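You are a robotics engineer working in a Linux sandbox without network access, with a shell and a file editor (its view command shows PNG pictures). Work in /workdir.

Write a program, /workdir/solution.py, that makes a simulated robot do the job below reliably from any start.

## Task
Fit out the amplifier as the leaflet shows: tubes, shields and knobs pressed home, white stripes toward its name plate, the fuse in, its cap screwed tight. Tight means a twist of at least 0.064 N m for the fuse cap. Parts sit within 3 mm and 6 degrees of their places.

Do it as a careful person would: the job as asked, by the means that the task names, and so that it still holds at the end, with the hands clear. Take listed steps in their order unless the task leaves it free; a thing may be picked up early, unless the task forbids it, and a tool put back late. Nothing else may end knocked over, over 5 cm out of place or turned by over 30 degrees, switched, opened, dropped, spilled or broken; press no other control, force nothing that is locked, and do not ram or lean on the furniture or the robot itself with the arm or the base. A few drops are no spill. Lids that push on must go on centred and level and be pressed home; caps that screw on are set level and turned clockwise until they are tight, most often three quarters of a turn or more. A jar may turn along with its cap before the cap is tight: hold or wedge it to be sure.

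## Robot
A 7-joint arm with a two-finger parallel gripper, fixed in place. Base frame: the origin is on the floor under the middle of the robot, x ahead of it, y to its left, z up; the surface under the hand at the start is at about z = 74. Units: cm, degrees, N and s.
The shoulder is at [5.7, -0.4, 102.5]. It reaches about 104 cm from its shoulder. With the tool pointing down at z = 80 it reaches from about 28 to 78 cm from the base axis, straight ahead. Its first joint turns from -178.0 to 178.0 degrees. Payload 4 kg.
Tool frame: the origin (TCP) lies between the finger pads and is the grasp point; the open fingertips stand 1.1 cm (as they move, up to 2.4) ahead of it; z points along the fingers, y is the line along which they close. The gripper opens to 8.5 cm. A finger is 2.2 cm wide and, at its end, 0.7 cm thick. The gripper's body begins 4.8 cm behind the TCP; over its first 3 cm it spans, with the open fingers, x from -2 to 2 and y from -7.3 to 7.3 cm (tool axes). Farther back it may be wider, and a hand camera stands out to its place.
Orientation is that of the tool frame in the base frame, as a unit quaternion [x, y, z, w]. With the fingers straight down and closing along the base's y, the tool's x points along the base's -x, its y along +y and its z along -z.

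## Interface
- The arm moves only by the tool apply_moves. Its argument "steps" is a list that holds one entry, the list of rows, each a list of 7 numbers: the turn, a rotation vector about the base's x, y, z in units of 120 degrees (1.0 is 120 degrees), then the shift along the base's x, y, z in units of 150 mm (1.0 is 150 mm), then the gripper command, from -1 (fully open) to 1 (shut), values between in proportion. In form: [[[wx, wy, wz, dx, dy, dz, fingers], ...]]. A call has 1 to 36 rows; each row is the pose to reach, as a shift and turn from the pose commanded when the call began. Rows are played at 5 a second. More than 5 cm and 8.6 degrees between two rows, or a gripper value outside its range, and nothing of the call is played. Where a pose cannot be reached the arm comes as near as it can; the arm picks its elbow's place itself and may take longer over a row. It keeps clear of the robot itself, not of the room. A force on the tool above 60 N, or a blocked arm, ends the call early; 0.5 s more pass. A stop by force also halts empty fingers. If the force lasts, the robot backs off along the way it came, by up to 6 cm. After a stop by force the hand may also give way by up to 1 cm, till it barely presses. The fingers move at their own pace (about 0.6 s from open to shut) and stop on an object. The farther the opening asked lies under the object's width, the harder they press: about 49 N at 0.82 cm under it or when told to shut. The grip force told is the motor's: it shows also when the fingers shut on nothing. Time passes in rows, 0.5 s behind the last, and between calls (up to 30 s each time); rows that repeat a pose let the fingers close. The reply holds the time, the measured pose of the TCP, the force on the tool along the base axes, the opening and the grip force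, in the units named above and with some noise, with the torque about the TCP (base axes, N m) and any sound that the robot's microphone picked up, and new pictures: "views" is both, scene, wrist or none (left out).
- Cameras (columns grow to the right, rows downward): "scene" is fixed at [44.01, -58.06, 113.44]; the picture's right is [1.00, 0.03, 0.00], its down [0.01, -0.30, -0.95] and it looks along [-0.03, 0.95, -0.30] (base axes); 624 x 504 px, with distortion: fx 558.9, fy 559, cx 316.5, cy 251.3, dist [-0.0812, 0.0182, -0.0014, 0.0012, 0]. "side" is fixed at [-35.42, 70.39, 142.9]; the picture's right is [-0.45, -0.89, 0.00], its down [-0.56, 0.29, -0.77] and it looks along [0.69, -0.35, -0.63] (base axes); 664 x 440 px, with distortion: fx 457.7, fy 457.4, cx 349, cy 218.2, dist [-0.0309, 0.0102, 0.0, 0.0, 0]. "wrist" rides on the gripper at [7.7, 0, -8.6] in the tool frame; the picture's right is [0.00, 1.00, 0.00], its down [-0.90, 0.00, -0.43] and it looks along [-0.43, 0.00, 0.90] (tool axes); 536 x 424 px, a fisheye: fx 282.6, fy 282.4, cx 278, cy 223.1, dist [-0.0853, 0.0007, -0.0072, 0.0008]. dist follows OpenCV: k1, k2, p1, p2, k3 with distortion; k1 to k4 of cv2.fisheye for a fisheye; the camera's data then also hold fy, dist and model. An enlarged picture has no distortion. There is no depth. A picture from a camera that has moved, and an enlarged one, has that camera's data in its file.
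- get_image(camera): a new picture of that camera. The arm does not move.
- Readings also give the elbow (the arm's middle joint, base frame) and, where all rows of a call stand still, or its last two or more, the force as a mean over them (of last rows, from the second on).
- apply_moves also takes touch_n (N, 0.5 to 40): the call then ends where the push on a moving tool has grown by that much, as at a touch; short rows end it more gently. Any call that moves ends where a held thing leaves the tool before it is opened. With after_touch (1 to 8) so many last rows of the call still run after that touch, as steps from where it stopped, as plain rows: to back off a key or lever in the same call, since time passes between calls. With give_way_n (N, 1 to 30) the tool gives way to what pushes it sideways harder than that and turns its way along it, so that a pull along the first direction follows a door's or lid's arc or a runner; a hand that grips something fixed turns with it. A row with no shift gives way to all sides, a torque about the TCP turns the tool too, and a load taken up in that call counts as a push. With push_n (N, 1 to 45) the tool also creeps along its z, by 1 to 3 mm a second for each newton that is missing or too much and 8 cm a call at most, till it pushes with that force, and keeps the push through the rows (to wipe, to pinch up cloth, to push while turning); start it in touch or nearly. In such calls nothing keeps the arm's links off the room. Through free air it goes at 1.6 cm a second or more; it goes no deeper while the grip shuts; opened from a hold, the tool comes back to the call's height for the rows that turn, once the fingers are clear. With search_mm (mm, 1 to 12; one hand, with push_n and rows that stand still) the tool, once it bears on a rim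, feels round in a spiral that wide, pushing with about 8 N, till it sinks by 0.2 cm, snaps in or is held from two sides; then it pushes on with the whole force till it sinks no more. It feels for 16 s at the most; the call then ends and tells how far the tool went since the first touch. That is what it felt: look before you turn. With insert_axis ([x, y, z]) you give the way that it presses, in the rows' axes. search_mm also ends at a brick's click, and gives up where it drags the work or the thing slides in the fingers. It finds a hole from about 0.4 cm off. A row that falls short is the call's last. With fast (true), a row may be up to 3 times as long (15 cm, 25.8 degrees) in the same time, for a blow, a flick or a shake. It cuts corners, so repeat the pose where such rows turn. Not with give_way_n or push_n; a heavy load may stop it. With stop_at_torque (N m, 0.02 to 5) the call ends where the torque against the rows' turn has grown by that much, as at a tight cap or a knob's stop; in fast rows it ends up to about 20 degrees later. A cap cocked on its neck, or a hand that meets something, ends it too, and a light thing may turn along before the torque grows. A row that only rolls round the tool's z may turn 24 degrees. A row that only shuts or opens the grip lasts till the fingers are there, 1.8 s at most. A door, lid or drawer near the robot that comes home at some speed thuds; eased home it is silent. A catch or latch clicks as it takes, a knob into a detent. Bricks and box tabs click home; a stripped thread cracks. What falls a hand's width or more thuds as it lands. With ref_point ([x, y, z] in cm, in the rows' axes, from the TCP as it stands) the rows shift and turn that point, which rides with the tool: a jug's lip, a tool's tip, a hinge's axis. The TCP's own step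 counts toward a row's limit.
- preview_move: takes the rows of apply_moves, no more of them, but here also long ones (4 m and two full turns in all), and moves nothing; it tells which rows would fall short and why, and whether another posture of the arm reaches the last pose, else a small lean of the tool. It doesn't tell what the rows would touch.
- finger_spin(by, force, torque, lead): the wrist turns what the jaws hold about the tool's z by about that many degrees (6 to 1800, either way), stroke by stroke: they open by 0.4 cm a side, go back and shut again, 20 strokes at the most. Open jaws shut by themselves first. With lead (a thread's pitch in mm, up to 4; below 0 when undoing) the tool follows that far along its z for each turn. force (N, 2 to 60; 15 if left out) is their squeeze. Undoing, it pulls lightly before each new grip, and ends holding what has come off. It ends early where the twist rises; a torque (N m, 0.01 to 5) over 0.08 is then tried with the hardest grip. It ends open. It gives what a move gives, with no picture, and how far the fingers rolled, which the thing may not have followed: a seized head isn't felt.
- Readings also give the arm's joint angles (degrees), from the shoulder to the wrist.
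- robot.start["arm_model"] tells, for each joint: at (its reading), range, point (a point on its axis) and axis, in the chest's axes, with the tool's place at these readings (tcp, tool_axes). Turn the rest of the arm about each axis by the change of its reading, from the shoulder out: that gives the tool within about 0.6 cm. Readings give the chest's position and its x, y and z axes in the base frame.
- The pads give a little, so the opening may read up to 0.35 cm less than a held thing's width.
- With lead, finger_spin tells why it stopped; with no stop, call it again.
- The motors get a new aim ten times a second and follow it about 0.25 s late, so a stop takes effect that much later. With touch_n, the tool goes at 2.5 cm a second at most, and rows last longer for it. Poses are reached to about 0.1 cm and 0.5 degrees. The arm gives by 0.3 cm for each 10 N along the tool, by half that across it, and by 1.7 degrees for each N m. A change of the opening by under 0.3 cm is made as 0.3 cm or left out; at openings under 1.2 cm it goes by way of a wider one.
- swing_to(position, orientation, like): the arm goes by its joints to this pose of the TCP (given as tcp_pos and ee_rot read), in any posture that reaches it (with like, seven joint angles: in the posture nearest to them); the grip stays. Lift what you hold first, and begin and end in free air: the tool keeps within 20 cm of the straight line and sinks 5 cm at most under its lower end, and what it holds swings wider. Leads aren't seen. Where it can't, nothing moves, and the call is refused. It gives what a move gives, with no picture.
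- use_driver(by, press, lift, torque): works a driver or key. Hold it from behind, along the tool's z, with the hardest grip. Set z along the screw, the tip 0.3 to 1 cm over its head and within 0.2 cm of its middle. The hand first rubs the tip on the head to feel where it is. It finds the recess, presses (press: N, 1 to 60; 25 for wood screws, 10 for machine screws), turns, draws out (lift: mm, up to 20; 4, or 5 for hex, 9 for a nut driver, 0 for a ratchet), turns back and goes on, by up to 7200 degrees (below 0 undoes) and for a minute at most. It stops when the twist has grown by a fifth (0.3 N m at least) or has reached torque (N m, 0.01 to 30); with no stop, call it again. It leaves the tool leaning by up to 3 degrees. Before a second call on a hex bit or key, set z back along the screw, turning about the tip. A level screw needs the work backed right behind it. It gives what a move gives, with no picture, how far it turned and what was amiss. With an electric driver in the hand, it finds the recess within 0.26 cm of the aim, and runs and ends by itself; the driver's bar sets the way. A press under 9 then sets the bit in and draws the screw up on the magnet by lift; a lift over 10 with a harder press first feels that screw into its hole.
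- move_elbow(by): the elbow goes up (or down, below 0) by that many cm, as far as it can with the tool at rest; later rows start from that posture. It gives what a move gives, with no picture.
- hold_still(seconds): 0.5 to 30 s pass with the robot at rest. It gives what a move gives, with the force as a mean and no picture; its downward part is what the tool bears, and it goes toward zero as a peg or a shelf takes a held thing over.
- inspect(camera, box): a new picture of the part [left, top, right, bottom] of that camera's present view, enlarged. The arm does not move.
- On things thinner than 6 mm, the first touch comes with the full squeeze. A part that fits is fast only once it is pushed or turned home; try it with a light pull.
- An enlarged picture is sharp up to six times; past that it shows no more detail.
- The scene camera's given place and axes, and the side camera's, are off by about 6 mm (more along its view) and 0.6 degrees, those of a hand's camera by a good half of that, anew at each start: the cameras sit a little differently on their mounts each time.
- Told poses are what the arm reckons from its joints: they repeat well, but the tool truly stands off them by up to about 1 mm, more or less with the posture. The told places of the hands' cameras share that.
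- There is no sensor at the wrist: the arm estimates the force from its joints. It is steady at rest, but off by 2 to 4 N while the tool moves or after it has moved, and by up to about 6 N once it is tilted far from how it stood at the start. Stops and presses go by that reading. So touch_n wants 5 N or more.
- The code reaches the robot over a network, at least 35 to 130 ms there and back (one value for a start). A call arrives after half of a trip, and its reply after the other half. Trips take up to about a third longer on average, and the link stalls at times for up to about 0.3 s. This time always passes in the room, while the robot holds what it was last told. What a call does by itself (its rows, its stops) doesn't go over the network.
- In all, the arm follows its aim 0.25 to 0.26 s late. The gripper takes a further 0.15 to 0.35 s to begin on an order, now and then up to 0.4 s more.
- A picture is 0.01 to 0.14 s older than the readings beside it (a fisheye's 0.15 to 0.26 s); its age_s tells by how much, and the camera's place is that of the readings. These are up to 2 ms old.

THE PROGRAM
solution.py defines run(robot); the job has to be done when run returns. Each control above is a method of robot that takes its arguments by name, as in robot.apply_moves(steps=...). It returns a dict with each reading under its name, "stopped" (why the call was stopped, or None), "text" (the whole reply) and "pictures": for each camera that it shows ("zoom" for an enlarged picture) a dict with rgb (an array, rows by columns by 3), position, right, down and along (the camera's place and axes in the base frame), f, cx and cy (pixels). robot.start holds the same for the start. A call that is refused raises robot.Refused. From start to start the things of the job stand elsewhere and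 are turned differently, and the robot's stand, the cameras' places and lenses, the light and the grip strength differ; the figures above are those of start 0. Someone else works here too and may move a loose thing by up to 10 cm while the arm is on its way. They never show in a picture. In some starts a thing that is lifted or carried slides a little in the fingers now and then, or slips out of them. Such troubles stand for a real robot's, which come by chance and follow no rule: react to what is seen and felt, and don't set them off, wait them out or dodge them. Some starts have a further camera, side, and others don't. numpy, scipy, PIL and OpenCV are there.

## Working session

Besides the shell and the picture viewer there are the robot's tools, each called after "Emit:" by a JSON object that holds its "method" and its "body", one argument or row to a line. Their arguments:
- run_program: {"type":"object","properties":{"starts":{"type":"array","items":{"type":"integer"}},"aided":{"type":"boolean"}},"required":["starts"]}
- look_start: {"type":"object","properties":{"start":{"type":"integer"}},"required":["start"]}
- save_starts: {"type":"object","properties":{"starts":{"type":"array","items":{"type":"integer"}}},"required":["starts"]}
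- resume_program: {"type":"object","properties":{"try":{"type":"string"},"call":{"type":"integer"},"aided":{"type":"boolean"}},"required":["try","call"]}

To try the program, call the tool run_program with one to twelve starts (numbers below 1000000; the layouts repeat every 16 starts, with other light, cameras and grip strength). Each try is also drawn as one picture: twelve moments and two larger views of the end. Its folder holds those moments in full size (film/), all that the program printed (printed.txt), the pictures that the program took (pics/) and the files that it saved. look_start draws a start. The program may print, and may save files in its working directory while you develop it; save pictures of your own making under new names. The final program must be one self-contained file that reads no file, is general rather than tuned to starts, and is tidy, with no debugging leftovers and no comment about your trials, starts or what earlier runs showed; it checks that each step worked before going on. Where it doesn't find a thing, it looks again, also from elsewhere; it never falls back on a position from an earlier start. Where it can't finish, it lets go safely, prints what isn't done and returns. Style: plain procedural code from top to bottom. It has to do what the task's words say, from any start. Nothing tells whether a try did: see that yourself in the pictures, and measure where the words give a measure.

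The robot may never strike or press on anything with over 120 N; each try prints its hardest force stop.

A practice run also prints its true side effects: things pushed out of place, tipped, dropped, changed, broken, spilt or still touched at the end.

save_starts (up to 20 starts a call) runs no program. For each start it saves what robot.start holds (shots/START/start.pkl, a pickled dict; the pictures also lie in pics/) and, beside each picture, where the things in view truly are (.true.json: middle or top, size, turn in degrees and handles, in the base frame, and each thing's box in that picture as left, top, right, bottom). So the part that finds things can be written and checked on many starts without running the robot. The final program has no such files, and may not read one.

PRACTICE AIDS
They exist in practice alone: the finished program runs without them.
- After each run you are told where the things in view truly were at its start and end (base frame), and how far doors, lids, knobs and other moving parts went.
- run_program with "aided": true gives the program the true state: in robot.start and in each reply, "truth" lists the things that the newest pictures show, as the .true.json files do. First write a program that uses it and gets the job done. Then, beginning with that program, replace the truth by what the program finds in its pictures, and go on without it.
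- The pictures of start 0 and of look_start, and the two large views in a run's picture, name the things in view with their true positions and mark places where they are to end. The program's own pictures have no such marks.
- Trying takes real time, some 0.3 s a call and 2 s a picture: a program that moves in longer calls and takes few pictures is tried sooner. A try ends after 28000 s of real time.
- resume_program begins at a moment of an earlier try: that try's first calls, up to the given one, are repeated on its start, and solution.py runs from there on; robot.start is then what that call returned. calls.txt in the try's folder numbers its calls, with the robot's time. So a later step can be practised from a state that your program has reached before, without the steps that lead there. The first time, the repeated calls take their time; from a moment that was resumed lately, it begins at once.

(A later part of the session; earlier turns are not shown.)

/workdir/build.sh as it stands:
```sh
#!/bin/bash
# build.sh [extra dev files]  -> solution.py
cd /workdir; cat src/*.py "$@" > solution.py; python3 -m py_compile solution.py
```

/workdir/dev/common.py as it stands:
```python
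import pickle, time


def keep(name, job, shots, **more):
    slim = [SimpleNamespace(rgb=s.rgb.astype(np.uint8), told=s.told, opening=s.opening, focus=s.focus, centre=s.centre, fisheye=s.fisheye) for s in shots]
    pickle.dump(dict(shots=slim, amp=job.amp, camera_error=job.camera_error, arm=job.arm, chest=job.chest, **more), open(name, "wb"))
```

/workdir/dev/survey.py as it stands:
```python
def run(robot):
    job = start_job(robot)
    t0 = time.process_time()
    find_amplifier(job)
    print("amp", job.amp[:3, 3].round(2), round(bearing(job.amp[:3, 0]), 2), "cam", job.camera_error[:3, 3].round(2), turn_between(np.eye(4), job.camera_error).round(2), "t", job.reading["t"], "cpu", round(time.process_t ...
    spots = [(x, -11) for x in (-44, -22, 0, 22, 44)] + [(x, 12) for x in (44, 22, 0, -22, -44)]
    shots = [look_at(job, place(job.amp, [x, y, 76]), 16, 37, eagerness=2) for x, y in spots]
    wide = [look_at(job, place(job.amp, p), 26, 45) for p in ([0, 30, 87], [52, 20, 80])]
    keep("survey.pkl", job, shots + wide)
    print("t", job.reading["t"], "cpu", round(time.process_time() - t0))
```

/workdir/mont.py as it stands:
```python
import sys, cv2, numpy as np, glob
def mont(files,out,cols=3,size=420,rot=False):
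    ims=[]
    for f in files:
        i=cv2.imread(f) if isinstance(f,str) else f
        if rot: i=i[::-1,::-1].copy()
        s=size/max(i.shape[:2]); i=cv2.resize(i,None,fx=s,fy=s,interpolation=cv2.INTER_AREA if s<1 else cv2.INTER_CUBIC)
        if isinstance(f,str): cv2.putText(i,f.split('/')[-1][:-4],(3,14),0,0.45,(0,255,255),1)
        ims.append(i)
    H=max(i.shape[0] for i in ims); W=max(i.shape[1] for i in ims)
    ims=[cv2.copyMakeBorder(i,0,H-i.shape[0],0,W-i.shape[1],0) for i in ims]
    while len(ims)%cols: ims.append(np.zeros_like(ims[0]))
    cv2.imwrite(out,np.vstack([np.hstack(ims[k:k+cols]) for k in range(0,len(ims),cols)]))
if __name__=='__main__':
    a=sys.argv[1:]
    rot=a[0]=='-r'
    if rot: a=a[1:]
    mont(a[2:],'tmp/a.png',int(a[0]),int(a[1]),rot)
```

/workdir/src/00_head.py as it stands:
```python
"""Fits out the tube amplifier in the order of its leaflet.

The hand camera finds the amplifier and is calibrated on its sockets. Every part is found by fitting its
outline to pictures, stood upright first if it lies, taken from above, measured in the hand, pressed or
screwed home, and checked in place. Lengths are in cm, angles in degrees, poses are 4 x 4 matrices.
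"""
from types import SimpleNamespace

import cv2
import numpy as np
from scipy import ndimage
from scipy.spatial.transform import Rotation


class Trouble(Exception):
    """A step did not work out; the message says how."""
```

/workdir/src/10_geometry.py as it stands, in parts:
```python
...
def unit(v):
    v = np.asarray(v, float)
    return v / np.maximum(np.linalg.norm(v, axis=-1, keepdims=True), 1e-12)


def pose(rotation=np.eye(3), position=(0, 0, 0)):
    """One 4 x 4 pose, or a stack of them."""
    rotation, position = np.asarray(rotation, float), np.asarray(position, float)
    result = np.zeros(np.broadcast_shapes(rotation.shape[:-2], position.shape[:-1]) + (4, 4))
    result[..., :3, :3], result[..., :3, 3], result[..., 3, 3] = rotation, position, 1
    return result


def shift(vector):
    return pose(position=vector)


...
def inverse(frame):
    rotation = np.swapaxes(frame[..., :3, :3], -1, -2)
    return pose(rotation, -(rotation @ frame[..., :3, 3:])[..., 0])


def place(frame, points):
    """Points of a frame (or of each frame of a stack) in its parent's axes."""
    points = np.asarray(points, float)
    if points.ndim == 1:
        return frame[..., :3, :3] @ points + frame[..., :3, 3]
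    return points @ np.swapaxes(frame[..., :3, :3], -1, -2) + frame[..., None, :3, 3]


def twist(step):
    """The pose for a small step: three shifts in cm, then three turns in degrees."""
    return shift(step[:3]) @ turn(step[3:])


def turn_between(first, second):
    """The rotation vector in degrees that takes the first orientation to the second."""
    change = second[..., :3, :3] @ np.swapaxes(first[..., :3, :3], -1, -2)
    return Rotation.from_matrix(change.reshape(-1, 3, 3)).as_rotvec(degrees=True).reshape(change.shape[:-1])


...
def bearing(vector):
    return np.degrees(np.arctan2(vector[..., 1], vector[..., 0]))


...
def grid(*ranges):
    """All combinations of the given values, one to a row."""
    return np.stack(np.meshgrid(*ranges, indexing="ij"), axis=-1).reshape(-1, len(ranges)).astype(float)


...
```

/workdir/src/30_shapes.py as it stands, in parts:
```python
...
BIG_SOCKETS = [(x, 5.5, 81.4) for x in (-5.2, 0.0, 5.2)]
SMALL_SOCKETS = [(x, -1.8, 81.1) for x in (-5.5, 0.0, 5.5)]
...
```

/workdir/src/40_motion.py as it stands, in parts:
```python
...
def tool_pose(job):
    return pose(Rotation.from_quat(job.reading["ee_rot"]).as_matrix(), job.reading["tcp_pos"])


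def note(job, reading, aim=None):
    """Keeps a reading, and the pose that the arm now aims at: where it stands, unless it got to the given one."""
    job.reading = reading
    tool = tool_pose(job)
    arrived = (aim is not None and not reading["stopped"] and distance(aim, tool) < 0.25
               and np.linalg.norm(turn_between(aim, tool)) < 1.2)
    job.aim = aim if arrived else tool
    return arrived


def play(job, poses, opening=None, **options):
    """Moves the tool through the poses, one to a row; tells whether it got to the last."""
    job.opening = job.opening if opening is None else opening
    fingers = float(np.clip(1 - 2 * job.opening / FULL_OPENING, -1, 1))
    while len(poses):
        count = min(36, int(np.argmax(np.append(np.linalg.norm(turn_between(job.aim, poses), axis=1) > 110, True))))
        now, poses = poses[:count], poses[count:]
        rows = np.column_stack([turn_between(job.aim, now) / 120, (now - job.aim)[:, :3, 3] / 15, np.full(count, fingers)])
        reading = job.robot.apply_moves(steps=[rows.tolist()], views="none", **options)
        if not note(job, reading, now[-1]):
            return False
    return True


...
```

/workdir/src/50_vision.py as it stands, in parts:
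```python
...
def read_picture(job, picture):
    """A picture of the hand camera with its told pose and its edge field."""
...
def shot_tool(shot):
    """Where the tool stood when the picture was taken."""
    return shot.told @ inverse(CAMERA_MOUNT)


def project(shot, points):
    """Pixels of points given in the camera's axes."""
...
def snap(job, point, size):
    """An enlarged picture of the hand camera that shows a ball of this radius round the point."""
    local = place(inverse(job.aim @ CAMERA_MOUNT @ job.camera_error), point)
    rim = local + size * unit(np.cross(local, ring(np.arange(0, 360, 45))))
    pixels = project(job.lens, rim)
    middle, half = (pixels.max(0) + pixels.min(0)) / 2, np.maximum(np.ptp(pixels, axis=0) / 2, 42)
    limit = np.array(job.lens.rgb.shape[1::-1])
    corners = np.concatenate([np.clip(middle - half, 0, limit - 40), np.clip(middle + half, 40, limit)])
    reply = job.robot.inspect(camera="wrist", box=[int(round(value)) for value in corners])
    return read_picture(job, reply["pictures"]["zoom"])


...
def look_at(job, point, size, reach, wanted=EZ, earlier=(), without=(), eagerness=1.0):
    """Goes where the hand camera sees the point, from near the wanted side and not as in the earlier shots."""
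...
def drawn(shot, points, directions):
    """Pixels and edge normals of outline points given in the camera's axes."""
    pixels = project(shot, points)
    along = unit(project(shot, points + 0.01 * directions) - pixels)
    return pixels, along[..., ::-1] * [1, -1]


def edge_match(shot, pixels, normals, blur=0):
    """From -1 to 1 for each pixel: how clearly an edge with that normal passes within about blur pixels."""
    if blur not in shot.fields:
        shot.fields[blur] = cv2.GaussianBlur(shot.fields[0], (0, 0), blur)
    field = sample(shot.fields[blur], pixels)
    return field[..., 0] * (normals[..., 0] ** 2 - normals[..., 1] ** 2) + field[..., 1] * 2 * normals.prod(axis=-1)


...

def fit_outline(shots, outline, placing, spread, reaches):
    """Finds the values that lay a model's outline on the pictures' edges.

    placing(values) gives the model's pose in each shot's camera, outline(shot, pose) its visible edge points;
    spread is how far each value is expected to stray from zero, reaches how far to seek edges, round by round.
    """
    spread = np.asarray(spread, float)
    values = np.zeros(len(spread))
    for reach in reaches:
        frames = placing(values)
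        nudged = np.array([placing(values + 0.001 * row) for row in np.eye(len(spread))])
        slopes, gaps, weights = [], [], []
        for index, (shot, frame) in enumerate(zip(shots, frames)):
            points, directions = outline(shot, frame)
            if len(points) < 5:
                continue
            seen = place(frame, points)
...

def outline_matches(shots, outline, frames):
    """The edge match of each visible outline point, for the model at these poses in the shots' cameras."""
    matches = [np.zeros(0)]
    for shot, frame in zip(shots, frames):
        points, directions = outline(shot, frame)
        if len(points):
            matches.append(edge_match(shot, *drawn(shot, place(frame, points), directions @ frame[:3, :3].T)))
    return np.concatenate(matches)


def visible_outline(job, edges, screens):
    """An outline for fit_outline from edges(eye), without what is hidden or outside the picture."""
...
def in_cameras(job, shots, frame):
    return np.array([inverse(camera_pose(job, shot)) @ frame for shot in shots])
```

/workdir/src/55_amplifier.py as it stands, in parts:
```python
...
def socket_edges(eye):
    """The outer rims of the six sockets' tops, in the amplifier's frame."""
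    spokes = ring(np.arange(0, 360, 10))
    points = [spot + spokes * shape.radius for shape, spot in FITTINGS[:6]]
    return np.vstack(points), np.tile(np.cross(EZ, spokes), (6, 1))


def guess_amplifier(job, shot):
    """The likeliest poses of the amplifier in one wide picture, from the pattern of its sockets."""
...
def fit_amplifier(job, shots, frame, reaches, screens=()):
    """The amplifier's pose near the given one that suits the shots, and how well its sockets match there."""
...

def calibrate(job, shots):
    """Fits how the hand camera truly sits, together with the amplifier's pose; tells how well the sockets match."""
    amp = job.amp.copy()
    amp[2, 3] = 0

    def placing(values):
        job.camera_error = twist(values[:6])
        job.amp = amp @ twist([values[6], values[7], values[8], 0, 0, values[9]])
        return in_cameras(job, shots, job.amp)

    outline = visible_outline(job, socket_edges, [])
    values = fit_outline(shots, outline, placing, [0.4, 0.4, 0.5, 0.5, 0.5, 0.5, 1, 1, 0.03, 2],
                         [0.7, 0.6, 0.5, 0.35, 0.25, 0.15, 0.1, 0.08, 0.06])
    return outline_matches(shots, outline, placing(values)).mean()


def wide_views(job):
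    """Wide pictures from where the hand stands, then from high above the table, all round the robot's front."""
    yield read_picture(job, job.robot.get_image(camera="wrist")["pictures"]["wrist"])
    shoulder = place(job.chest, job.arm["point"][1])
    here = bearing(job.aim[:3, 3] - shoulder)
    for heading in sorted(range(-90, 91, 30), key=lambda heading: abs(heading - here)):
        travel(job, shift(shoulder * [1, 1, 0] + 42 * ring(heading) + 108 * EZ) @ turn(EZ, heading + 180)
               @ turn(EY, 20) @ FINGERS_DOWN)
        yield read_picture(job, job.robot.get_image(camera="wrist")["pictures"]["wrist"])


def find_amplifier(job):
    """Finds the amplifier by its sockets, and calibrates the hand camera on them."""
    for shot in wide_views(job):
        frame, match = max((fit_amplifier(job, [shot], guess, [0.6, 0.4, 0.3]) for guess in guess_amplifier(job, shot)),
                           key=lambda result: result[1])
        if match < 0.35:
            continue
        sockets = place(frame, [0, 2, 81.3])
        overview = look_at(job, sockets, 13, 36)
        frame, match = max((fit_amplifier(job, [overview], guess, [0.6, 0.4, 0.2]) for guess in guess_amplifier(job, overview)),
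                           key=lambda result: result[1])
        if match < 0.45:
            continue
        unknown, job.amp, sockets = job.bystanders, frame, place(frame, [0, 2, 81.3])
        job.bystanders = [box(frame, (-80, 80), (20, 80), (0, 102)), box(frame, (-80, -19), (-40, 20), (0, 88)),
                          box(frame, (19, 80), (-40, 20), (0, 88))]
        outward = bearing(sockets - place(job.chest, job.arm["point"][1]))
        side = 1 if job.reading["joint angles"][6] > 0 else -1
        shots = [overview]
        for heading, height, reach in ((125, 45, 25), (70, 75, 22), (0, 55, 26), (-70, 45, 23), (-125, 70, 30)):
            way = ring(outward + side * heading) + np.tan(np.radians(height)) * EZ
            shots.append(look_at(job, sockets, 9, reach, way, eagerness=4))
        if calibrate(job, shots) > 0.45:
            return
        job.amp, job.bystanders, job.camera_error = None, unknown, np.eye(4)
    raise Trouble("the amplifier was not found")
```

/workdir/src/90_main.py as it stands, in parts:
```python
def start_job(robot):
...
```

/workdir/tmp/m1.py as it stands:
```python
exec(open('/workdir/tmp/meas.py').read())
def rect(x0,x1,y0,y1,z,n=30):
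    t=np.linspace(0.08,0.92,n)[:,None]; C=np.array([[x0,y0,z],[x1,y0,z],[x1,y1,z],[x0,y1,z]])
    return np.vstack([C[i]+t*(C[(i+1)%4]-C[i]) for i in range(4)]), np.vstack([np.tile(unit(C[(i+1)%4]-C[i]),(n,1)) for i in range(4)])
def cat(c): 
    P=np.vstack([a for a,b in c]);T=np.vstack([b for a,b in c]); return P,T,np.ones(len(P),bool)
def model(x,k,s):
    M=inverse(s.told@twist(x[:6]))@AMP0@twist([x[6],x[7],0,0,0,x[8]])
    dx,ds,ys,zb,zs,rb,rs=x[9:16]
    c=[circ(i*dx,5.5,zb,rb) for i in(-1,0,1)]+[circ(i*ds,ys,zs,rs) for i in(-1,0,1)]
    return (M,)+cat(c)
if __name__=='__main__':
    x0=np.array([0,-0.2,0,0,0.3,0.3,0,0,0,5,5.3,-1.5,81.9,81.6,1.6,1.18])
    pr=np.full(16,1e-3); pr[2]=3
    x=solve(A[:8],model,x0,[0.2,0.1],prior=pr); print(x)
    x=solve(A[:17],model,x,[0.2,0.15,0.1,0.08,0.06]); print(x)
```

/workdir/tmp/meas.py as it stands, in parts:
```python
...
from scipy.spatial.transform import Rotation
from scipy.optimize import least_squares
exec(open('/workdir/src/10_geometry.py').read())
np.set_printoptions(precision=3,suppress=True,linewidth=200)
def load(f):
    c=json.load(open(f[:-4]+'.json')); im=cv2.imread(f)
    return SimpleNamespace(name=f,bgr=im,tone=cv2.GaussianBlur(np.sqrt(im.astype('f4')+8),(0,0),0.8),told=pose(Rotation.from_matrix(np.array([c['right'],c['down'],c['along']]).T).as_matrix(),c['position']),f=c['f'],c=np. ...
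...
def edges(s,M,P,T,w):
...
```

```bash
cd /workdir && cat > dev/off.py <<'EOF'
"""offline helpers: exec'd on top of the library"""
import sys, pickle, json, time, glob, re, os
sys.path.insert(0, '/workdir')
for _f in sorted(glob.glob('/workdir/src/*.py')):
    exec(compile(open(_f).read(), _f, 'exec'))
from mont import mont
np.set_printoptions(precision=2, suppress=True, linewidth=200)

def blank_job(start=0):
    s = pickle.load(open(f'/workdir/shots/{start % 16}/start.pkl', 'rb'))
    return start_job(SimpleNamespace(start=s))

def load_png(job, f, opening=8.5):
    c = json.load(open(f[:-4] + '.json')); c['rgb'] = cv2.imread(f)[..., ::-1]
    job.reading = dict(job.reading, finger_gap=opening)
    s = read_picture(job, c); s.name = f
    return s

def revive(job, s):
    c = dict(rgb=s.rgb, right=s.told[:3, 0], down=s.told[:3, 1], along=s.told[:3, 2], position=s.told[:3, 3], f=s.focus[0], fy=s.focus[1], cx=s.centre[0], cy=s.centre[1], dist=s.fisheye)
    job.reading = dict(job.reading, finger_gap=s.opening)
    return read_picture(job, c)

def load_pkl(f):
    d = pickle.load(open(f, 'rb'))
    job = blank_job(); job.amp, job.camera_error, job.arm, job.chest = d['amp'], d['camera_error'], d['arm'], d['chest']
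    return job, [revive(job, s) for s in d['shots']], d

def canvas(shot, scale=1):
    im = np.ascontiguousarray(shot.rgb[..., ::-1].astype(np.uint8))
    return cv2.resize(im, None, fx=scale, fy=scale, interpolation=cv2.INTER_CUBIC) if scale != 1 else im

def dots(im, shot, local, colour=(0, 255, 0), scale=1):
    for u in (project(shot, local) + 0.5) * scale - 0.5:
        if 0 <= u[0] < im.shape[1] - 1 and 0 <= u[1] < im.shape[0] - 1:
            im[int(round(u[1])), int(round(u[0]))] = colour
    return im
EOF
cat > tmp/t2.py <<'EOF'
exec(open('/workdir/dev/off.py').read())
for run,truth in (('008_start0',[40.7,32.2]),('008_start1',[30.0,42.8])):
    job,_,d=load_pkl(f'/workdir/runs/{run}/survey.pkl')
    shots=[load_png(job,f) for f in sorted(glob.glob(f'/workdir/runs/{run}/pics/*zoom.png'))[:6]]
    out=visible_outline(job,socket_edges,[])
    for s,fr in zip(shots,in_cameras(job,shots,job.amp)):
        a,m=fit_amplifier(job,[s],job.amp,[0.2,0.1,0.06])
        print(round(outline_matches([s],out,[fr]).mean(),2),round(m,2),(inverse(job.amp)@a@shift([0,2,81.3]))[:3,3]-[0,2,81.3],turn_between(job.amp,a), s.told[:3,3])
    ims=[dots(canvas(s),s,place(fr,socket_edges(0)[0])) for s,fr in zip(shots,in_cameras(job,shots,job.amp))]
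    mont(ims,f'/workdir/tmp/{run}.png',3,536,False)
EOF
python3 tmp/t2.py; sed -n 1,12p tmp/m3.py
```

```text
0.99 0.99 [-0.    0.   -0.06] [0. 0. 0.] [ 41.94  33.8  116.86]
0.25 0.3 [-0.11 -0.12  0.19] [ 0.    0.   -0.04] [23.03 34.6  97.18]
0.32 0.31 [-0.03  0.01  0.06] [ 0.    0.   -0.18] [ 40.32  39.05 102.16]
0.92 0.94 [-0.    0.03  0.09] [0.   0.   0.02] [ 50.73  41.35 104.19]
0.36 0.36 [-0.02 -0.02 -0.04] [ 0.    0.   -0.11] [55.93 28.33 99.08]
0.45 0.44 [-0.03 -0.03 -0.06] [0.   0.   0.18] [ 44.48  25.09 110.03]
0.99 0.99 [-0.01  0.    0.04] [0.   0.   0.01] [ 30.11  44.06 117.43]
0.91 0.92 [ 0.02 -0.02  0.01] [ 0.    0.   -0.15] [12.48 39.79 97.72]
0.96 0.96 [-0.01  0.    0.  ] [ 0.    0.   -0.06] [ 27.62  49.64 102.68]
0.96 0.96 [0.01 0.   0.  ] [0.   0.   0.08] [ 36.56  54.86 104.75]
0.42 0.94 [ 0.12 -0.13  0.17] [ 0.    0.   -0.04] [45.7  44.21 99.56]
0.98 0.98 [ 0.   -0.    0.05] [0.   0.   0.04] [ 35.88  37.44 110.51]
__name__='x'
exec(open('/workdir/tmp/m1.py').read())
def model3(x,k,s):
    M=inverse(s.told@twist(x[:6]))@AMP0@twist([x[6],x[7],x[9],0,0,x[8]])
    c=[circ(i*5.2,5.5,81.4,x[10]) for i in(-1,0,1)]+[circ(i*5.5,-1.8,81.1,x[11]) for i in(-1,0,1)]
    return (M,)+cat(c)
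x=np.array([-0.03,-0.36,-0.4,-0.136,0.515,0.235,0.03,-0.03,0.1,0,1.65,1.22])
x=solve(A[:11],model3,x,[0.15,0.1,0.06]); print(x)
np.save('tmp/x3.npy',x)
def ortho(s,F,ext,sc,lab=1):
    a,b=np.meshgrid(np.arange(ext[0]*sc,ext[1]*sc)/sc,np.arange(ext[3]*sc,ext[2]*sc,-1)/sc)
    u=proj(s,inverse(s.told@twist(x[:6]))@AMP0@twist([x[6],x[7],x[9],0,0,x[8]])@F,np.c_[a.ravel(),b.ravel(),0*a.ravel()]).reshape(a.shape+(2,)).astype('f4')
```

View /workdir/tmp/008_start0.png

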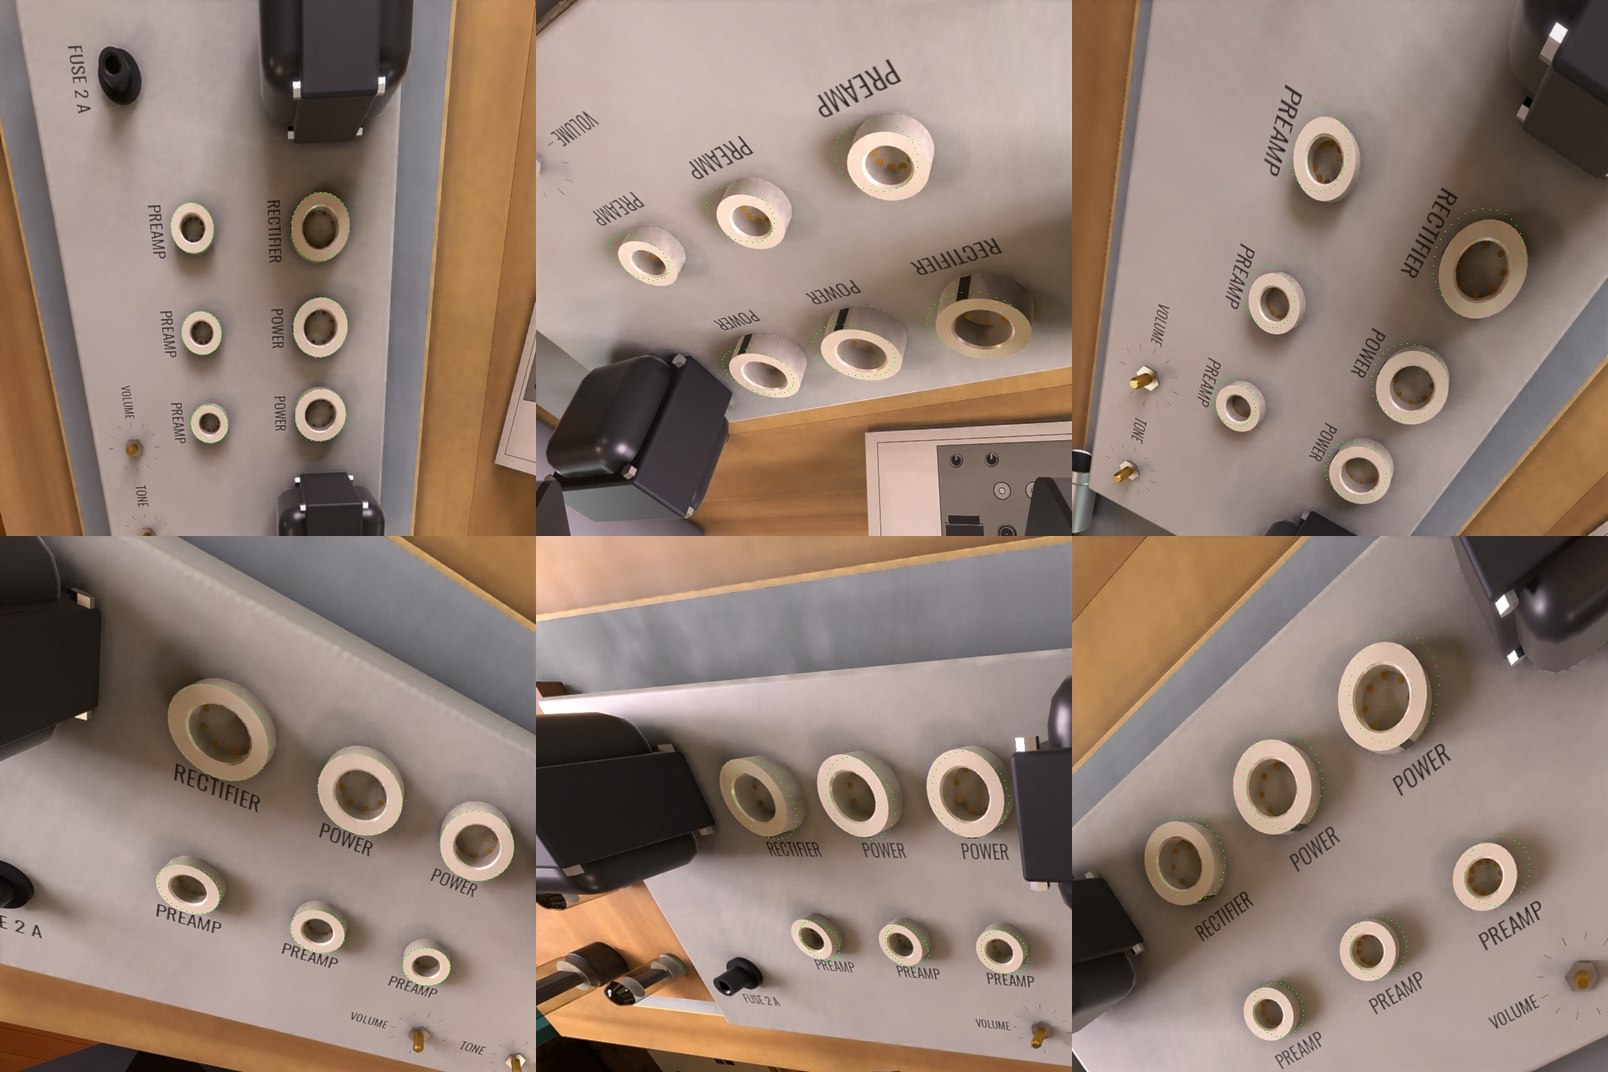

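```bash
cd /workdir && python3 - <<'EOF'
import re
p='src/50_vision.py'; s=open(p).read()
s=s.replace('''    """An enlarged picture of the hand camera that shows a ball of this radius round the point."""
''','''    """An enlarged picture of the hand camera that shows a ball of this radius round the point."""
    rest(job)
''')
s=s.replace('''def outline_matches(''','''def best_slide(shot, outline, frame, span):
    """The shift across the view, up to span each way, that lays the outline best on the picture's edges."""
    points, directions = outline(shot, frame)
    if len(points) < 5:
        return np.zeros(3)
    seen = place(frame, points)
    pixels, normals = drawn(shot, seen, directions @ frame[:3, :3].T)
    scale = shot.focus[0] / np.median(seen[:, 2])
    slides = grid(*[np.linspace(-span, span, 2 * int(span * scale / 3) + 3)] * 2)
    matches = edge_match(shot, pixels + scale * slides[:, None], normals, blur=1.5).mean(axis=1)
    return shot.told[:3, :3] @ np.append(slides[np.argmax(matches)], 0)


def outline_matches(''')
open(p,'w').write(s)
p='src/40_motion.py'; s=open(p).read()
s=s.replace('''    job.reading = reading
    tool''','''    job.reading, job.at_rest = reading, False
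    tool''')
s=s.replace('''def play(''','''def rest(job):
    """Lets the arm come to rest, if it has just moved."""
    if not job.at_rest:
        job.reading, job.at_rest = job.robot.hold_still(seconds=0.5), True


def play(''')
open(p,'w').write(s)
p='src/55_amplifier.py'; s=open(p).read()
a=s.index('def calibrate'); b=s.index('def wide_views')
s=s[:a]+'''def calibrate(job, shots):
    """Fits how the hand camera truly sits, together with the amplifier's pose; tells how well the sockets match."""
    outline = visible_outline(job, socket_edges, [])
    sockets = BIG_SOCKETS + SMALL_SOCKETS
    seen = []
    for shot, frame in zip(shots, in_cameras(job, shots, job.amp)):
        frame, _ = fit_amplifier(job, [shot], shift(best_slide(shot, outline, frame, 1.8)) @ job.amp, [0.2, 0.15, 0.1])
        seen.append(unit(place(in_cameras(job, [shot], frame)[0], sockets)))
    amp = pose(job.amp[:3, :3], job.amp[:3, 3] * [1, 1, 0])
    spread = np.array([0.4, 0.4, 0.5, 0.5, 0.5, 0.5, 1, 1, 0.03, 2])

    def placing(values):
        job.camera_error = twist(values[:6])
        job.amp = amp @ twist([values[6], values[7], values[8], 0, 0, values[9]])
        return in_cameras(job, shots, job.amp)

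    def misfit(values):
        return np.append(800 * (unit(place(placing(values), sockets)) - seen), values / spread)

    rough = least_squares(misfit, np.zeros(10), loss="soft_l1").x
    values = fit_outline(shots, outline, placing, spread, [0.15, 0.1, 0.08, 0.06], rough)
    return min(outline_matches([shot], outline, [frame]).mean() for shot, frame in zip(shots, placing(values)))


'''+s[b:]
s=s.replace('''    yield read_picture(job, job.robot.get_image(camera="wrist")["pictures"]["wrist"])
    shoulder''','''    yield job.lens
    shoulder''').replace('''        yield read_picture(job, job''','''        rest(job)
        yield read_picture(job, job''')
open(p,'w').write(s)
p='src/50_vision.py'; s=open(p).read()
s=s.replace("def fit_outline(shots, outline, placing, spread, reaches):","def fit_outline(shots, outline, placing, spread, reaches, first=0.0):")
s=s.replace("    values = np.zeros(len(spread))\n","    values = np.zeros(len(spread)) + first\n")
open(p,'w').write(s)
p='src/00_head.py'; s=open(p).read()
s=s.replace("from scipy.spatial","from scipy.optimize import least_squares\nfrom scipy.spatial")
open(p,'w').write(s)
EOF
cat > tmp/t2.py <<'EOF'
exec(open('/workdir/dev/off.py').read())
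for run,truth in (('008_start0',[40.7,32.2]),('008_start1',[30.0,42.8])):
    job,_,d=load_pkl(f'/workdir/runs/{run}/survey.pkl')
    shots=[load_png(job,f) for f in sorted(glob.glob(f'/workdir/runs/{run}/pics/*zoom.png'))[:6]]
    job.camera_error=np.eye(4)
    job.amp,m=max((fit_amplifier(job, [shots[0]], guess, [0.6, 0.4, 0.2]) for guess in guess_amplifier(job, shots[0])),key=lambda r:r[1])
    t=time.time(); print(calibrate(job,shots),time.time()-t,job.amp[:3,3],bearing(job.amp[:3,0]),job.camera_error[:3,3],turn_between(np.eye(4),job.camera_error))
    out=visible_outline(job,socket_edges,[])
    for s,fr in zip(shots,in_cameras(job,shots,job.amp)):
        a,m=fit_amplifier(job,[s],job.amp,[0.2,0.1,0.06])
        print(round(outline_matches([s],out,[fr]).mean(),2),round(m,2),(inverse(job.amp)@a@shift([0,2,81.3]))[:3,3]-[0,2,81.3],turn_between(job.amp,a), s.told[:3,3])
EOF
python3 tmp/t2.py
```

```text
0.4564054771238728 0.11637568473815918 [40.6  32.21  0.01] -45.1221505908131 [ 0.05 -0.24 -0.52] [0.04 0.27 0.44]
0.99 0.99 [ 0.   -0.    0.18] [0.   0.   0.05] [ 41.94  33.8  116.86]
0.93 0.93 [-0.02 -0.02  0.03] [ 0.    0.   -0.11] [23.03 34.6  97.18]
0.63 0.97 [0.12 0.04 0.14] [ 0.  0. -0.] [ 40.32  39.05 102.16]
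0.9 0.95 [0.06 0.09 0.12] [0.   0.   0.11] [ 50.73  41.35 104.19]
0.46 0.97 [0.04 0.25 0.3 ] [ 0.    0.   -0.33] [55.93 28.33 99.08]
0.93 0.99 [ 0.01 -0.04  0.22] [ 0.    0.   -0.07] [ 44.48  25.09 110.03]
0.4151092535220131 0.11167359352111816 [30.1  42.85  0.03] -45.42213208692353 [0.26 0.25 0.47] [ 0.15 -0.57  0.19]
0.99 0.99 [-0.01  0.    0.04] [0.   0.   0.01] [ 30.11  44.06 117.43]
0.91 0.92 [ 0.02 -0.02  0.01] [ 0.    0.   -0.15] [12.48 39.79 97.72]
0.96 0.96 [-0.01  0.    0.  ] [ 0.    0.   -0.06] [ 27.62  49.64 102.68]
0.96 0.96 [0.01 0.   0.  ] [0.   0.   0.08] [ 36.56  54.86 104.75]
0.42 0.94 [ 0.12 -0.13  0.17] [ 0.    0.   -0.04] [45.7  44.21 99.56]
0.98 0.98 [ 0.   -0.    0.05] [0.   0.   0.04] [ 35.88  37.44 110.51]
```

```bash
cd /workdir && sed -i 's/if calibrate(job, shots) > 0.45:/if calibrate(job, shots) > 0.3:/' src/55_amplifier.py && ./build.sh dev/common.py dev/survey.py
```

```text
(no output)
```

Emit:
{"method": "run_program", "body": {
  "starts": [0,1,2,3]
}}

```text
start 0: the program ran to its end; ended at 74 s after 54 calls; force stops 0; side effects: none; picture: runs/009_start0/film.png
truly, at the start (base frame, cm): glass fuse middle [57.6, 4.6, 76.8], turned -45.0 degrees; rectifier tube middle [8.3, 66.1, 75.6], turned 136.0 degrees; black power tube middle [13.1, 49.1, 80.6], turned -45.0 degrees; black power tube middle [23.7, 59.8, 80.6], turned -45.0 degrees; small glass tube middle [18.0, 44.2, 78.7], turned -45.0 degrees; tube shield middle [46.6, 7.6, 76.6], turned -136.0 degrees; small glass tube middle [23.3, 49.5, 78.7], turned -45.0 degrees; tube shield middle [52.3, 1.5, 76.6], turned -40.0 degrees; small glass tube middle [28.6, 54.8, 78.7], turned -45.0 degrees; tube shield middle [68.3, 23.4, 76.6], turned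 139.0 degrees; control knob middle [55.1, 17.0, 76.1], turned -36.0 degrees; control knob middle [70.4, 28.3, 74.9], turned 139.0 degrees; fuse cap middle [69.9, 6.9, 75.5], turned -49.0 degrees; amplifier chassis middle [40.7, 32.2, 81.2], turned -45.0 degrees; amplifier board middle [40.7, 32.2, 75.3], turned -45.0 degrees
truly, at the end (base frame, cm): glass fuse middle [57.6, 4.6, 76.8], turned -45.0 degrees; rectifier tube middle [8.3, 66.1, 75.6], turned 136.0 degrees; black power tube middle [13.1, 49.1, 80.6], turned -45.0 degrees; black power tube middle [23.7, 59.8, 80.6], turned -45.0 degrees; small glass tube middle [18.0, 44.2, 78.7], turned -45.0 degrees; tube shield middle [46.6, 7.6, 76.6], turned -136.0 degrees; small glass tube middle [23.3, 49.5, 78.7], turned -45.0 degrees; tube shield middle [52.3, 1.5, 76.6], turned -40.0 degrees; small glass tube middle [28.6, 54.8, 78.7], turned -45.0 degrees; tube shield middle [68.3, 23.4, 76.6], turned 139.0 degrees; control knob middle [55.1, 17.0, 76.1], turned -36.0 degrees; control knob middle [70.4, 28.3, 74.9], turned 139.0 degrees; fuse cap middle [69.9, 6.9, 75.5], turned -49.0 degrees; orange t-shirt middle [91.3, 8.5, 77.6], its own corners (two of the hem, then the upper outer ends) [[97.2, 3.3, 74.5], [91.5, 7.8, 74.5], [94.7, 19.0, 74.5], [89.7, -0.8, 74.5]], the middle of its top edge [86.9, 16.1, 74.9], 20% lying open; shirt basket middle [92.1, 9.0, 78.5], turned 45.0 degrees
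amp [40.7  32.17 -0.  ] -44.98 cam [ 0.08 -0.35 -0.37] [-0.1   0.31  0.32] t 28.6 cpu 4
t 73.8 cpu 6

start 1: the program ran to its end; ended at 74 s after 54 calls; force stops 0; side effects: none; picture: runs/009_start1/film.png
truly, at the start (base frame, cm): glass fuse middle [47.0, 15.2, 76.8], turned -45.0 degrees; rectifier tube middle [0.6, 77.2, 75.6], turned -42.0 degrees; black power tube middle [2.5, 59.8, 80.6], turned -45.0 degrees; black power tube middle [13.1, 70.4, 80.6], turned -45.0 degrees; small glass tube middle [7.4, 54.8, 78.7], turned -45.0 degrees; tube shield middle [43.3, 23.0, 76.6], turned -180.0 degrees; small glass tube middle [12.7, 60.1, 78.7], turned -45.0 degrees; tube shield middle [51.3, 25.1, 76.6], turned 104.0 degrees; small glass tube middle [18.0, 65.4, 78.7], turned -45.0 degrees; tube shield middle [50.8, 44.5, 75.4], turned 140.0 degrees; control knob middle [42.6, 14.7, 76.1], turned 41.0 degrees; control knob middle [57.3, 31.1, 76.1], turned 139.0 degrees; fuse cap middle [46.7, 6.7, 75.7], turned -43.0 degrees; amplifier chassis middle [30.0, 42.8, 81.2], turned -45.0 degrees; amplifier board middle [30.0, 42.8, 75.3], turned -45.0 degrees
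truly, at the end (base frame, cm): glass fuse middle [47.0, 15.2, 76.8], turned -45.0 degrees; rectifier tube middle [0.6, 77.2, 75.6], turned -42.0 degrees; black power tube middle [2.5, 59.8, 80.6], turned -45.0 degrees; black power tube middle [13.1, 70.4, 80.6], turned -45.0 degrees; small glass tube middle [7.4, 54.8, 78.7], turned -45.0 degrees; tube shield middle [43.3, 23.0, 76.6], turned -180.0 degrees; small glass tube middle [12.7, 60.1, 78.7], turned -45.0 degrees; tube shield middle [51.3, 25.1, 76.6], turned 104.0 degrees; small glass tube middle [18.0, 65.4, 78.7], turned -45.0 degrees; tube shield middle [50.8, 44.5, 75.4], turned 140.0 degrees; control knob middle [42.6, 14.7, 76.1], turned 41.0 degrees; control knob middle [57.3, 31.1, 76.1], turned 139.0 degrees; fuse cap middle [46.7, 6.7, 75.7], turned -43.0 degrees; orange t-shirt middle [80.6, 19.2, 77.6], its own corners (two of the hem, then the upper outer ends) [[86.6, 13.9, 74.5], [80.9, 18.4, 74.5], [84.1, 29.6, 74.5], [79.1, 9.9, 74.5]], the middle of its top edge [76.3, 26.7, 74.9], 20% lying open; shirt basket middle [81.5, 19.6, 78.5], turned 45.0 degrees
amp [30.09 42.76  0.  ] -44.96 cam [-0.    0.13  0.4 ] [-0.19  0.04  0.01] t 25.0 cpu 4
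t 73.4 cpu 6

start 2: the program ran to its end; ended at 75 s after 54 calls; force stops 0; side effects: none; picture: runs/009_start2/film.png
truly, at the start (base frame, cm): glass fuse middle [47.0, 15.2, 76.8], turned -45.0 degrees; rectifier tube middle [2.5, 74.9, 75.6], turned -61.0 degrees; black power tube middle [-11.8, 66.3, 75.6], turned -30.0 degrees; black power tube middle [13.1, 70.4, 80.6], turned -45.0 degrees; small glass tube middle [7.4, 54.8, 78.7], turned -45.0 degrees; tube shield middle [42.0, 10.9, 76.6], turned 163.0 degrees; small glass tube middle [12.7, 60.1, 78.7], turned -45.0 degrees; tube shield middle [47.4, 25.5, 78.4], turned -45.0 degrees; small glass tube middle [18.0, 65.4, 78.7], turned -45.0 degrees; tube shield middle [53.2, 33.6, 76.6], turned -110.0 degrees; control knob middle [37.5, 16.1, 76.1], turned -93.0 degrees; control knob middle [56.3, 23.4, 76.1], turned -51.0 degrees; fuse cap middle [43.3, 21.2, 76.3], turned -135.0 degrees; amplifier chassis middle [30.0, 42.8, 81.2], turned -45.0 degrees; amplifier board middle [30.0, 42.8, 75.3], turned -45.0 degrees
truly, at the end (base frame, cm): glass fuse middle [47.0, 15.2, 76.8], turned -45.0 degrees; rectifier tube middle [2.5, 74.9, 75.6], turned -61.0 degrees; black power tube middle [-11.8, 66.3, 75.6], turned -30.0 degrees; black power tube middle [13.1, 70.4, 80.6], turned -45.0 degrees; small glass tube middle [7.4, 54.8, 78.7], turned -45.0 degrees; tube shield middle [42.0, 10.9, 76.6], turned 163.0 degrees; small glass tube middle [12.7, 60.1, 78.7], turned -45.0 degrees; tube shield middle [47.4, 25.5, 78.4], turned -45.0 degrees; tube shield middle [53.2, 33.6, 76.6], turned -110.0 degrees; control knob middle [37.5, 16.1, 76.1], turned -93.0 degrees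; control knob middle [56.3, 23.4, 76.1], turned -51.0 degrees; fuse cap middle [43.3, 21.2, 76.3], turned -135.0 degrees; orange t-shirt middle [80.6, 19.2, 77.6], its own corners (two of the hem, then the upper outer ends) [[86.6, 13.9, 74.5], [80.9, 18.4, 74.5], [84.1, 29.6, 74.5], [79.1, 9.9, 74.5]], the middle of its top edge [76.3, 26.7, 74.9], 20% lying open; shirt basket middle [81.5, 19.6, 78.5], turned 45.0 degrees
amp [ 3.009e+01  4.285e+01 -1.000e-02] -44.95 cam [-0.31 -0.13  0.01] [-0.2   0.07 -0.03] t 26.1 cpu 4
t 74.9 cpu 6

start 3: the program ran to its end; ended at 72 s after 54 calls; force stops 0; side effects: none; picture: runs/009_start3/film.png
truly, at the start (base frame, cm): glass fuse middle [47.0, 15.2, 76.8], turned -45.0 degrees; rectifier tube middle [4.5, 75.1, 75.6], turned -114.0 degrees; black power tube middle [6.5, 48.5, 76.8], turned -120.0 degrees; black power tube middle [13.1, 70.4, 80.6], turned -45.0 degrees; small glass tube middle [7.4, 54.8, 78.7], turned -45.0 degrees; tube shield middle [26.0, 28.6, 76.6], turned 30.0 degrees; small glass tube middle [12.7, 60.1, 78.7], turned -45.0 degrees; tube shield middle [44.4, 10.4, 76.6], turned 136.0 degrees; small glass tube middle [18.0, 65.4, 78.7], turned -45.0 degrees; tube shield middle [54.5, 34.7, 76.6], turned 40.0 degrees; control knob middle [37.5, 15.6, 76.1], turned -65.0 degrees; control knob middle [59.9, 37.6, 74.9], turned -120.0 degrees; fuse cap middle [30.5, 23.2, 76.3], turned -37.0 degrees; amplifier chassis middle [30.0, 42.8, 81.2], turned -45.0 degrees; amplifier board middle [30.0, 42.8, 75.3], turned -45.0 degrees
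truly, at the end (base frame, cm): glass fuse middle [47.0, 15.2, 76.8], turned -45.0 degrees; rectifier tube middle [4.5, 75.1, 75.6], turned -114.0 degrees; black power tube middle [6.5, 48.5, 76.8], turned -120.0 degrees; black power tube middle [13.1, 70.4, 80.6], turned -45.0 degrees; small glass tube middle [7.4, 54.8, 78.7], turned -45.0 degrees; tube shield middle [26.0, 28.6, 76.6], turned 30.0 degrees; small glass tube middle [12.7, 60.1, 78.7], turned -45.0 degrees; tube shield middle [44.4, 10.4, 76.6], turned 136.0 degrees; small glass tube middle [18.0, 65.4, 78.7], turned -45.0 degrees; tube shield middle [54.5, 34.7, 76.6], turned 40.0 degrees; control knob middle [37.5, 15.6, 76.1], turned -65.0 degrees; control knob middle [59.9, 37.6, 74.9], turned -120.0 degrees; fuse cap middle [30.5, 23.2, 76.3], turned -37.0 degrees; orange t-shirt middle [80.6, 19.2, 77.6], its own corners (two of the hem, then the upper outer ends) [[86.6, 13.9, 74.5], [80.9, 18.4, 74.5], [84.1, 29.6, 74.5], [79.1, 9.9, 74.5]], the middle of its top edge [76.3, 26.7, 74.9], 20% lying open; shirt basket middle [81.5, 19.6, 78.5], turned 45.0 degrees
amp [30.09 42.88 -0.  ] -45.07 cam [ 0.04 -0.4   0.11] [ 0.03 -0.46 -0.17] t 25.6 cpu 4
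t 72.2 cpu 6
```

```bash
cd /workdir && sed -i "s/for run,truth in .*/for run in sys.argv[1:]:/" tmp/t2.py && python3 tmp/t2.py 009_start0 009_start1 009_start2 009_start3
```

```text
0.9335843233452858 0.127349853515625 [40.7  32.17 -0.  ] -44.98399505562865 [ 0.08 -0.35 -0.37] [-0.1   0.31  0.32]
0.99 0.99 [ 0.    0.01 -0.04] [0.   0.   0.02] [ 41.91  33.78 116.92]
0.93 0.93 [ 0.   -0.01 -0.  ] [ 0.    0.   -0.02] [23.13 34.62 97.08]
0.97 0.97 [-0.  0.  0.] [ 0.  0. -0.] [ 40.39  39.08 102.14]
0.95 0.95 [ 0.   -0.01 -0.02] [0. 0. 0.] [ 50.83  41.35 104.13]
0.97 0.97 [ 0.02 -0.    0.04] [0. 0. 0.] [55.95 28.35 98.9 ]
0.99 0.99 [ 0.01 -0.    0.03] [0.   0.   0.01] [ 44.66  25.1  109.89]
0.7996425319350736 0.1183018684387207 [30.09 42.76  0.  ] -44.964354903385136 [-0.    0.13  0.4 ] [-0.19  0.04  0.01]
0.99 0.99 [ 0.01 -0.    0.02] [ 0.    0.   -0.03] [ 30.05  44.05 117.56]
0.8 0.91 [-0.08 -0.01  0.09] [0.   0.   0.02] [12.41 39.58 97.68]
0.96 0.96 [-0.01 -0.    0.04] [ 0.    0.   -0.02] [ 27.48  49.5  102.66]
0.96 0.97 [-0.01  0.02 -0.  ] [ 0.    0.   -0.03] [ 36.51  54.78 104.68]
0.95 0.95 [-0.01 -0.03 -0.05] [ 0.  0. -0.] [45.56 44.08 99.45]
0.98 0.98 [-0. -0.  0.] [0.   0.   0.03] [ 35.84  37.35 110.45]
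0.8896783650013449 0.11442041397094727 [30.09 42.85 -0.01] -44.949664881619135 [-0.31 -0.13  0.01] [-0.2   0.07 -0.03]
0.98 0.98 [ 0.   -0.01 -0.06] [ 0.  0. -0.] [ 30.82  44.83 117.17]
0.89 0.89 [-0.    0.02 -0.01] [0.   0.   0.02] [13.04 40.18 97.44]
0.95 0.95 [ 0.01 -0.   -0.02] [0.   0.   0.03] [ 28.2   49.95 102.33]
0.95 0.95 [ 0.   -0.01 -0.02] [ 0.    0.   -0.02] [ 37.19  55.18 104.35]
0.92 0.93 [-0.04 -0.01 -0.01] [ 0.    0.   -0.05] [46.12 44.5  99.2 ]
0.98 0.98 [ 0.01  0.   -0.03] [0. 0. 0.] [ 36.47  37.79 110.04]
0.9519620793802791 0.12250900268554688 [30.09 42.88 -0.  ] -45.074906772083004 [ 0.04 -0.4   0.11] [ 0.03 -0.46 -0.17]
0.99 0.99 [ 0.   -0.    0.02] [ 0.  0. -0.] [ 30.98  44.52 117.54]
0.96 0.97 [-0.    0.02 -0.  ] [ 0.  0. -0.] [13.22 40.39 97.63]
0.98 0.98 [-0.   -0.01  0.01] [ 0.  0. -0.] [ 28.34  50.11 102.57]
0.97 0.97 [-0.  0.  0.] [ 0.  0. -0.] [ 37.41  55.3  104.58]
0.95 0.96 [-0.02 -0.02 -0.06] [ 0.    0.   -0.02] [46.37 44.45 99.44]
0.98 0.98 [ 0. -0. -0.] [ 0.    0.   -0.01] [ 36.57  37.93 110.33]
```

```bash
cd /workdir
sed -i 's/hold_still(seconds=0.5), True/hold_still(seconds=0.7), True/' src/40_motion.py
cat > dev/survey.py <<'EOF'
def run(robot):
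    job = start_job(robot)
    truth = {}
    def learn(reply):
        for t in reply.get("truth") or []:
            truth[t["name"], tuple(t["centre"])] = t
    learn(robot.start)
    find_amplifier(job)
    spots = [(x, -11) for x in (-44, -22, 0, 22, 44)] + [(x, 12) for x in (44, 22, 0, -22, -44)]
    shots, gaps = [], []
    for x, y in spots:
        shots.append(look_at(job, place(job.amp, [x, y, 76]), 16, 37, eagerness=2))
        gaps.append((inverse(tool_pose(job)) @ shot_tool(shots[-1]))[:3, 3])
        if x in (-44, 0, 44):
            learn(robot.get_image(camera="wrist"))
    wide = [look_at(job, place(job.amp, p), 26, 45) for p in ([0, 30, 87], [52, 20, 80])]
    close, names = [], []
    for key, t in sorted(truth.items(), key=lambda item: place(inverse(job.amp), item[1]["centre"])[0], reverse=True):
        if any(w in t["name"] for w in ("rectifier", "power", "shield", "knob", "fuse")):
            pair = []
            for _ in range(2):
                pair.append(look_at(job, np.array(t["centre"]), t["size"][2] / 2 + 2, 24, earlier=pair))
            close += pair
            names += [key] * 2
    keep("survey.pkl", job, shots + wide + close, truth=truth, names=names)
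    print("gap", np.mean(gaps, 0).round(3), np.std(gaps, 0).round(3))
EOF
./build.sh dev/common.py dev/survey.py
```

```text
(no output)
```

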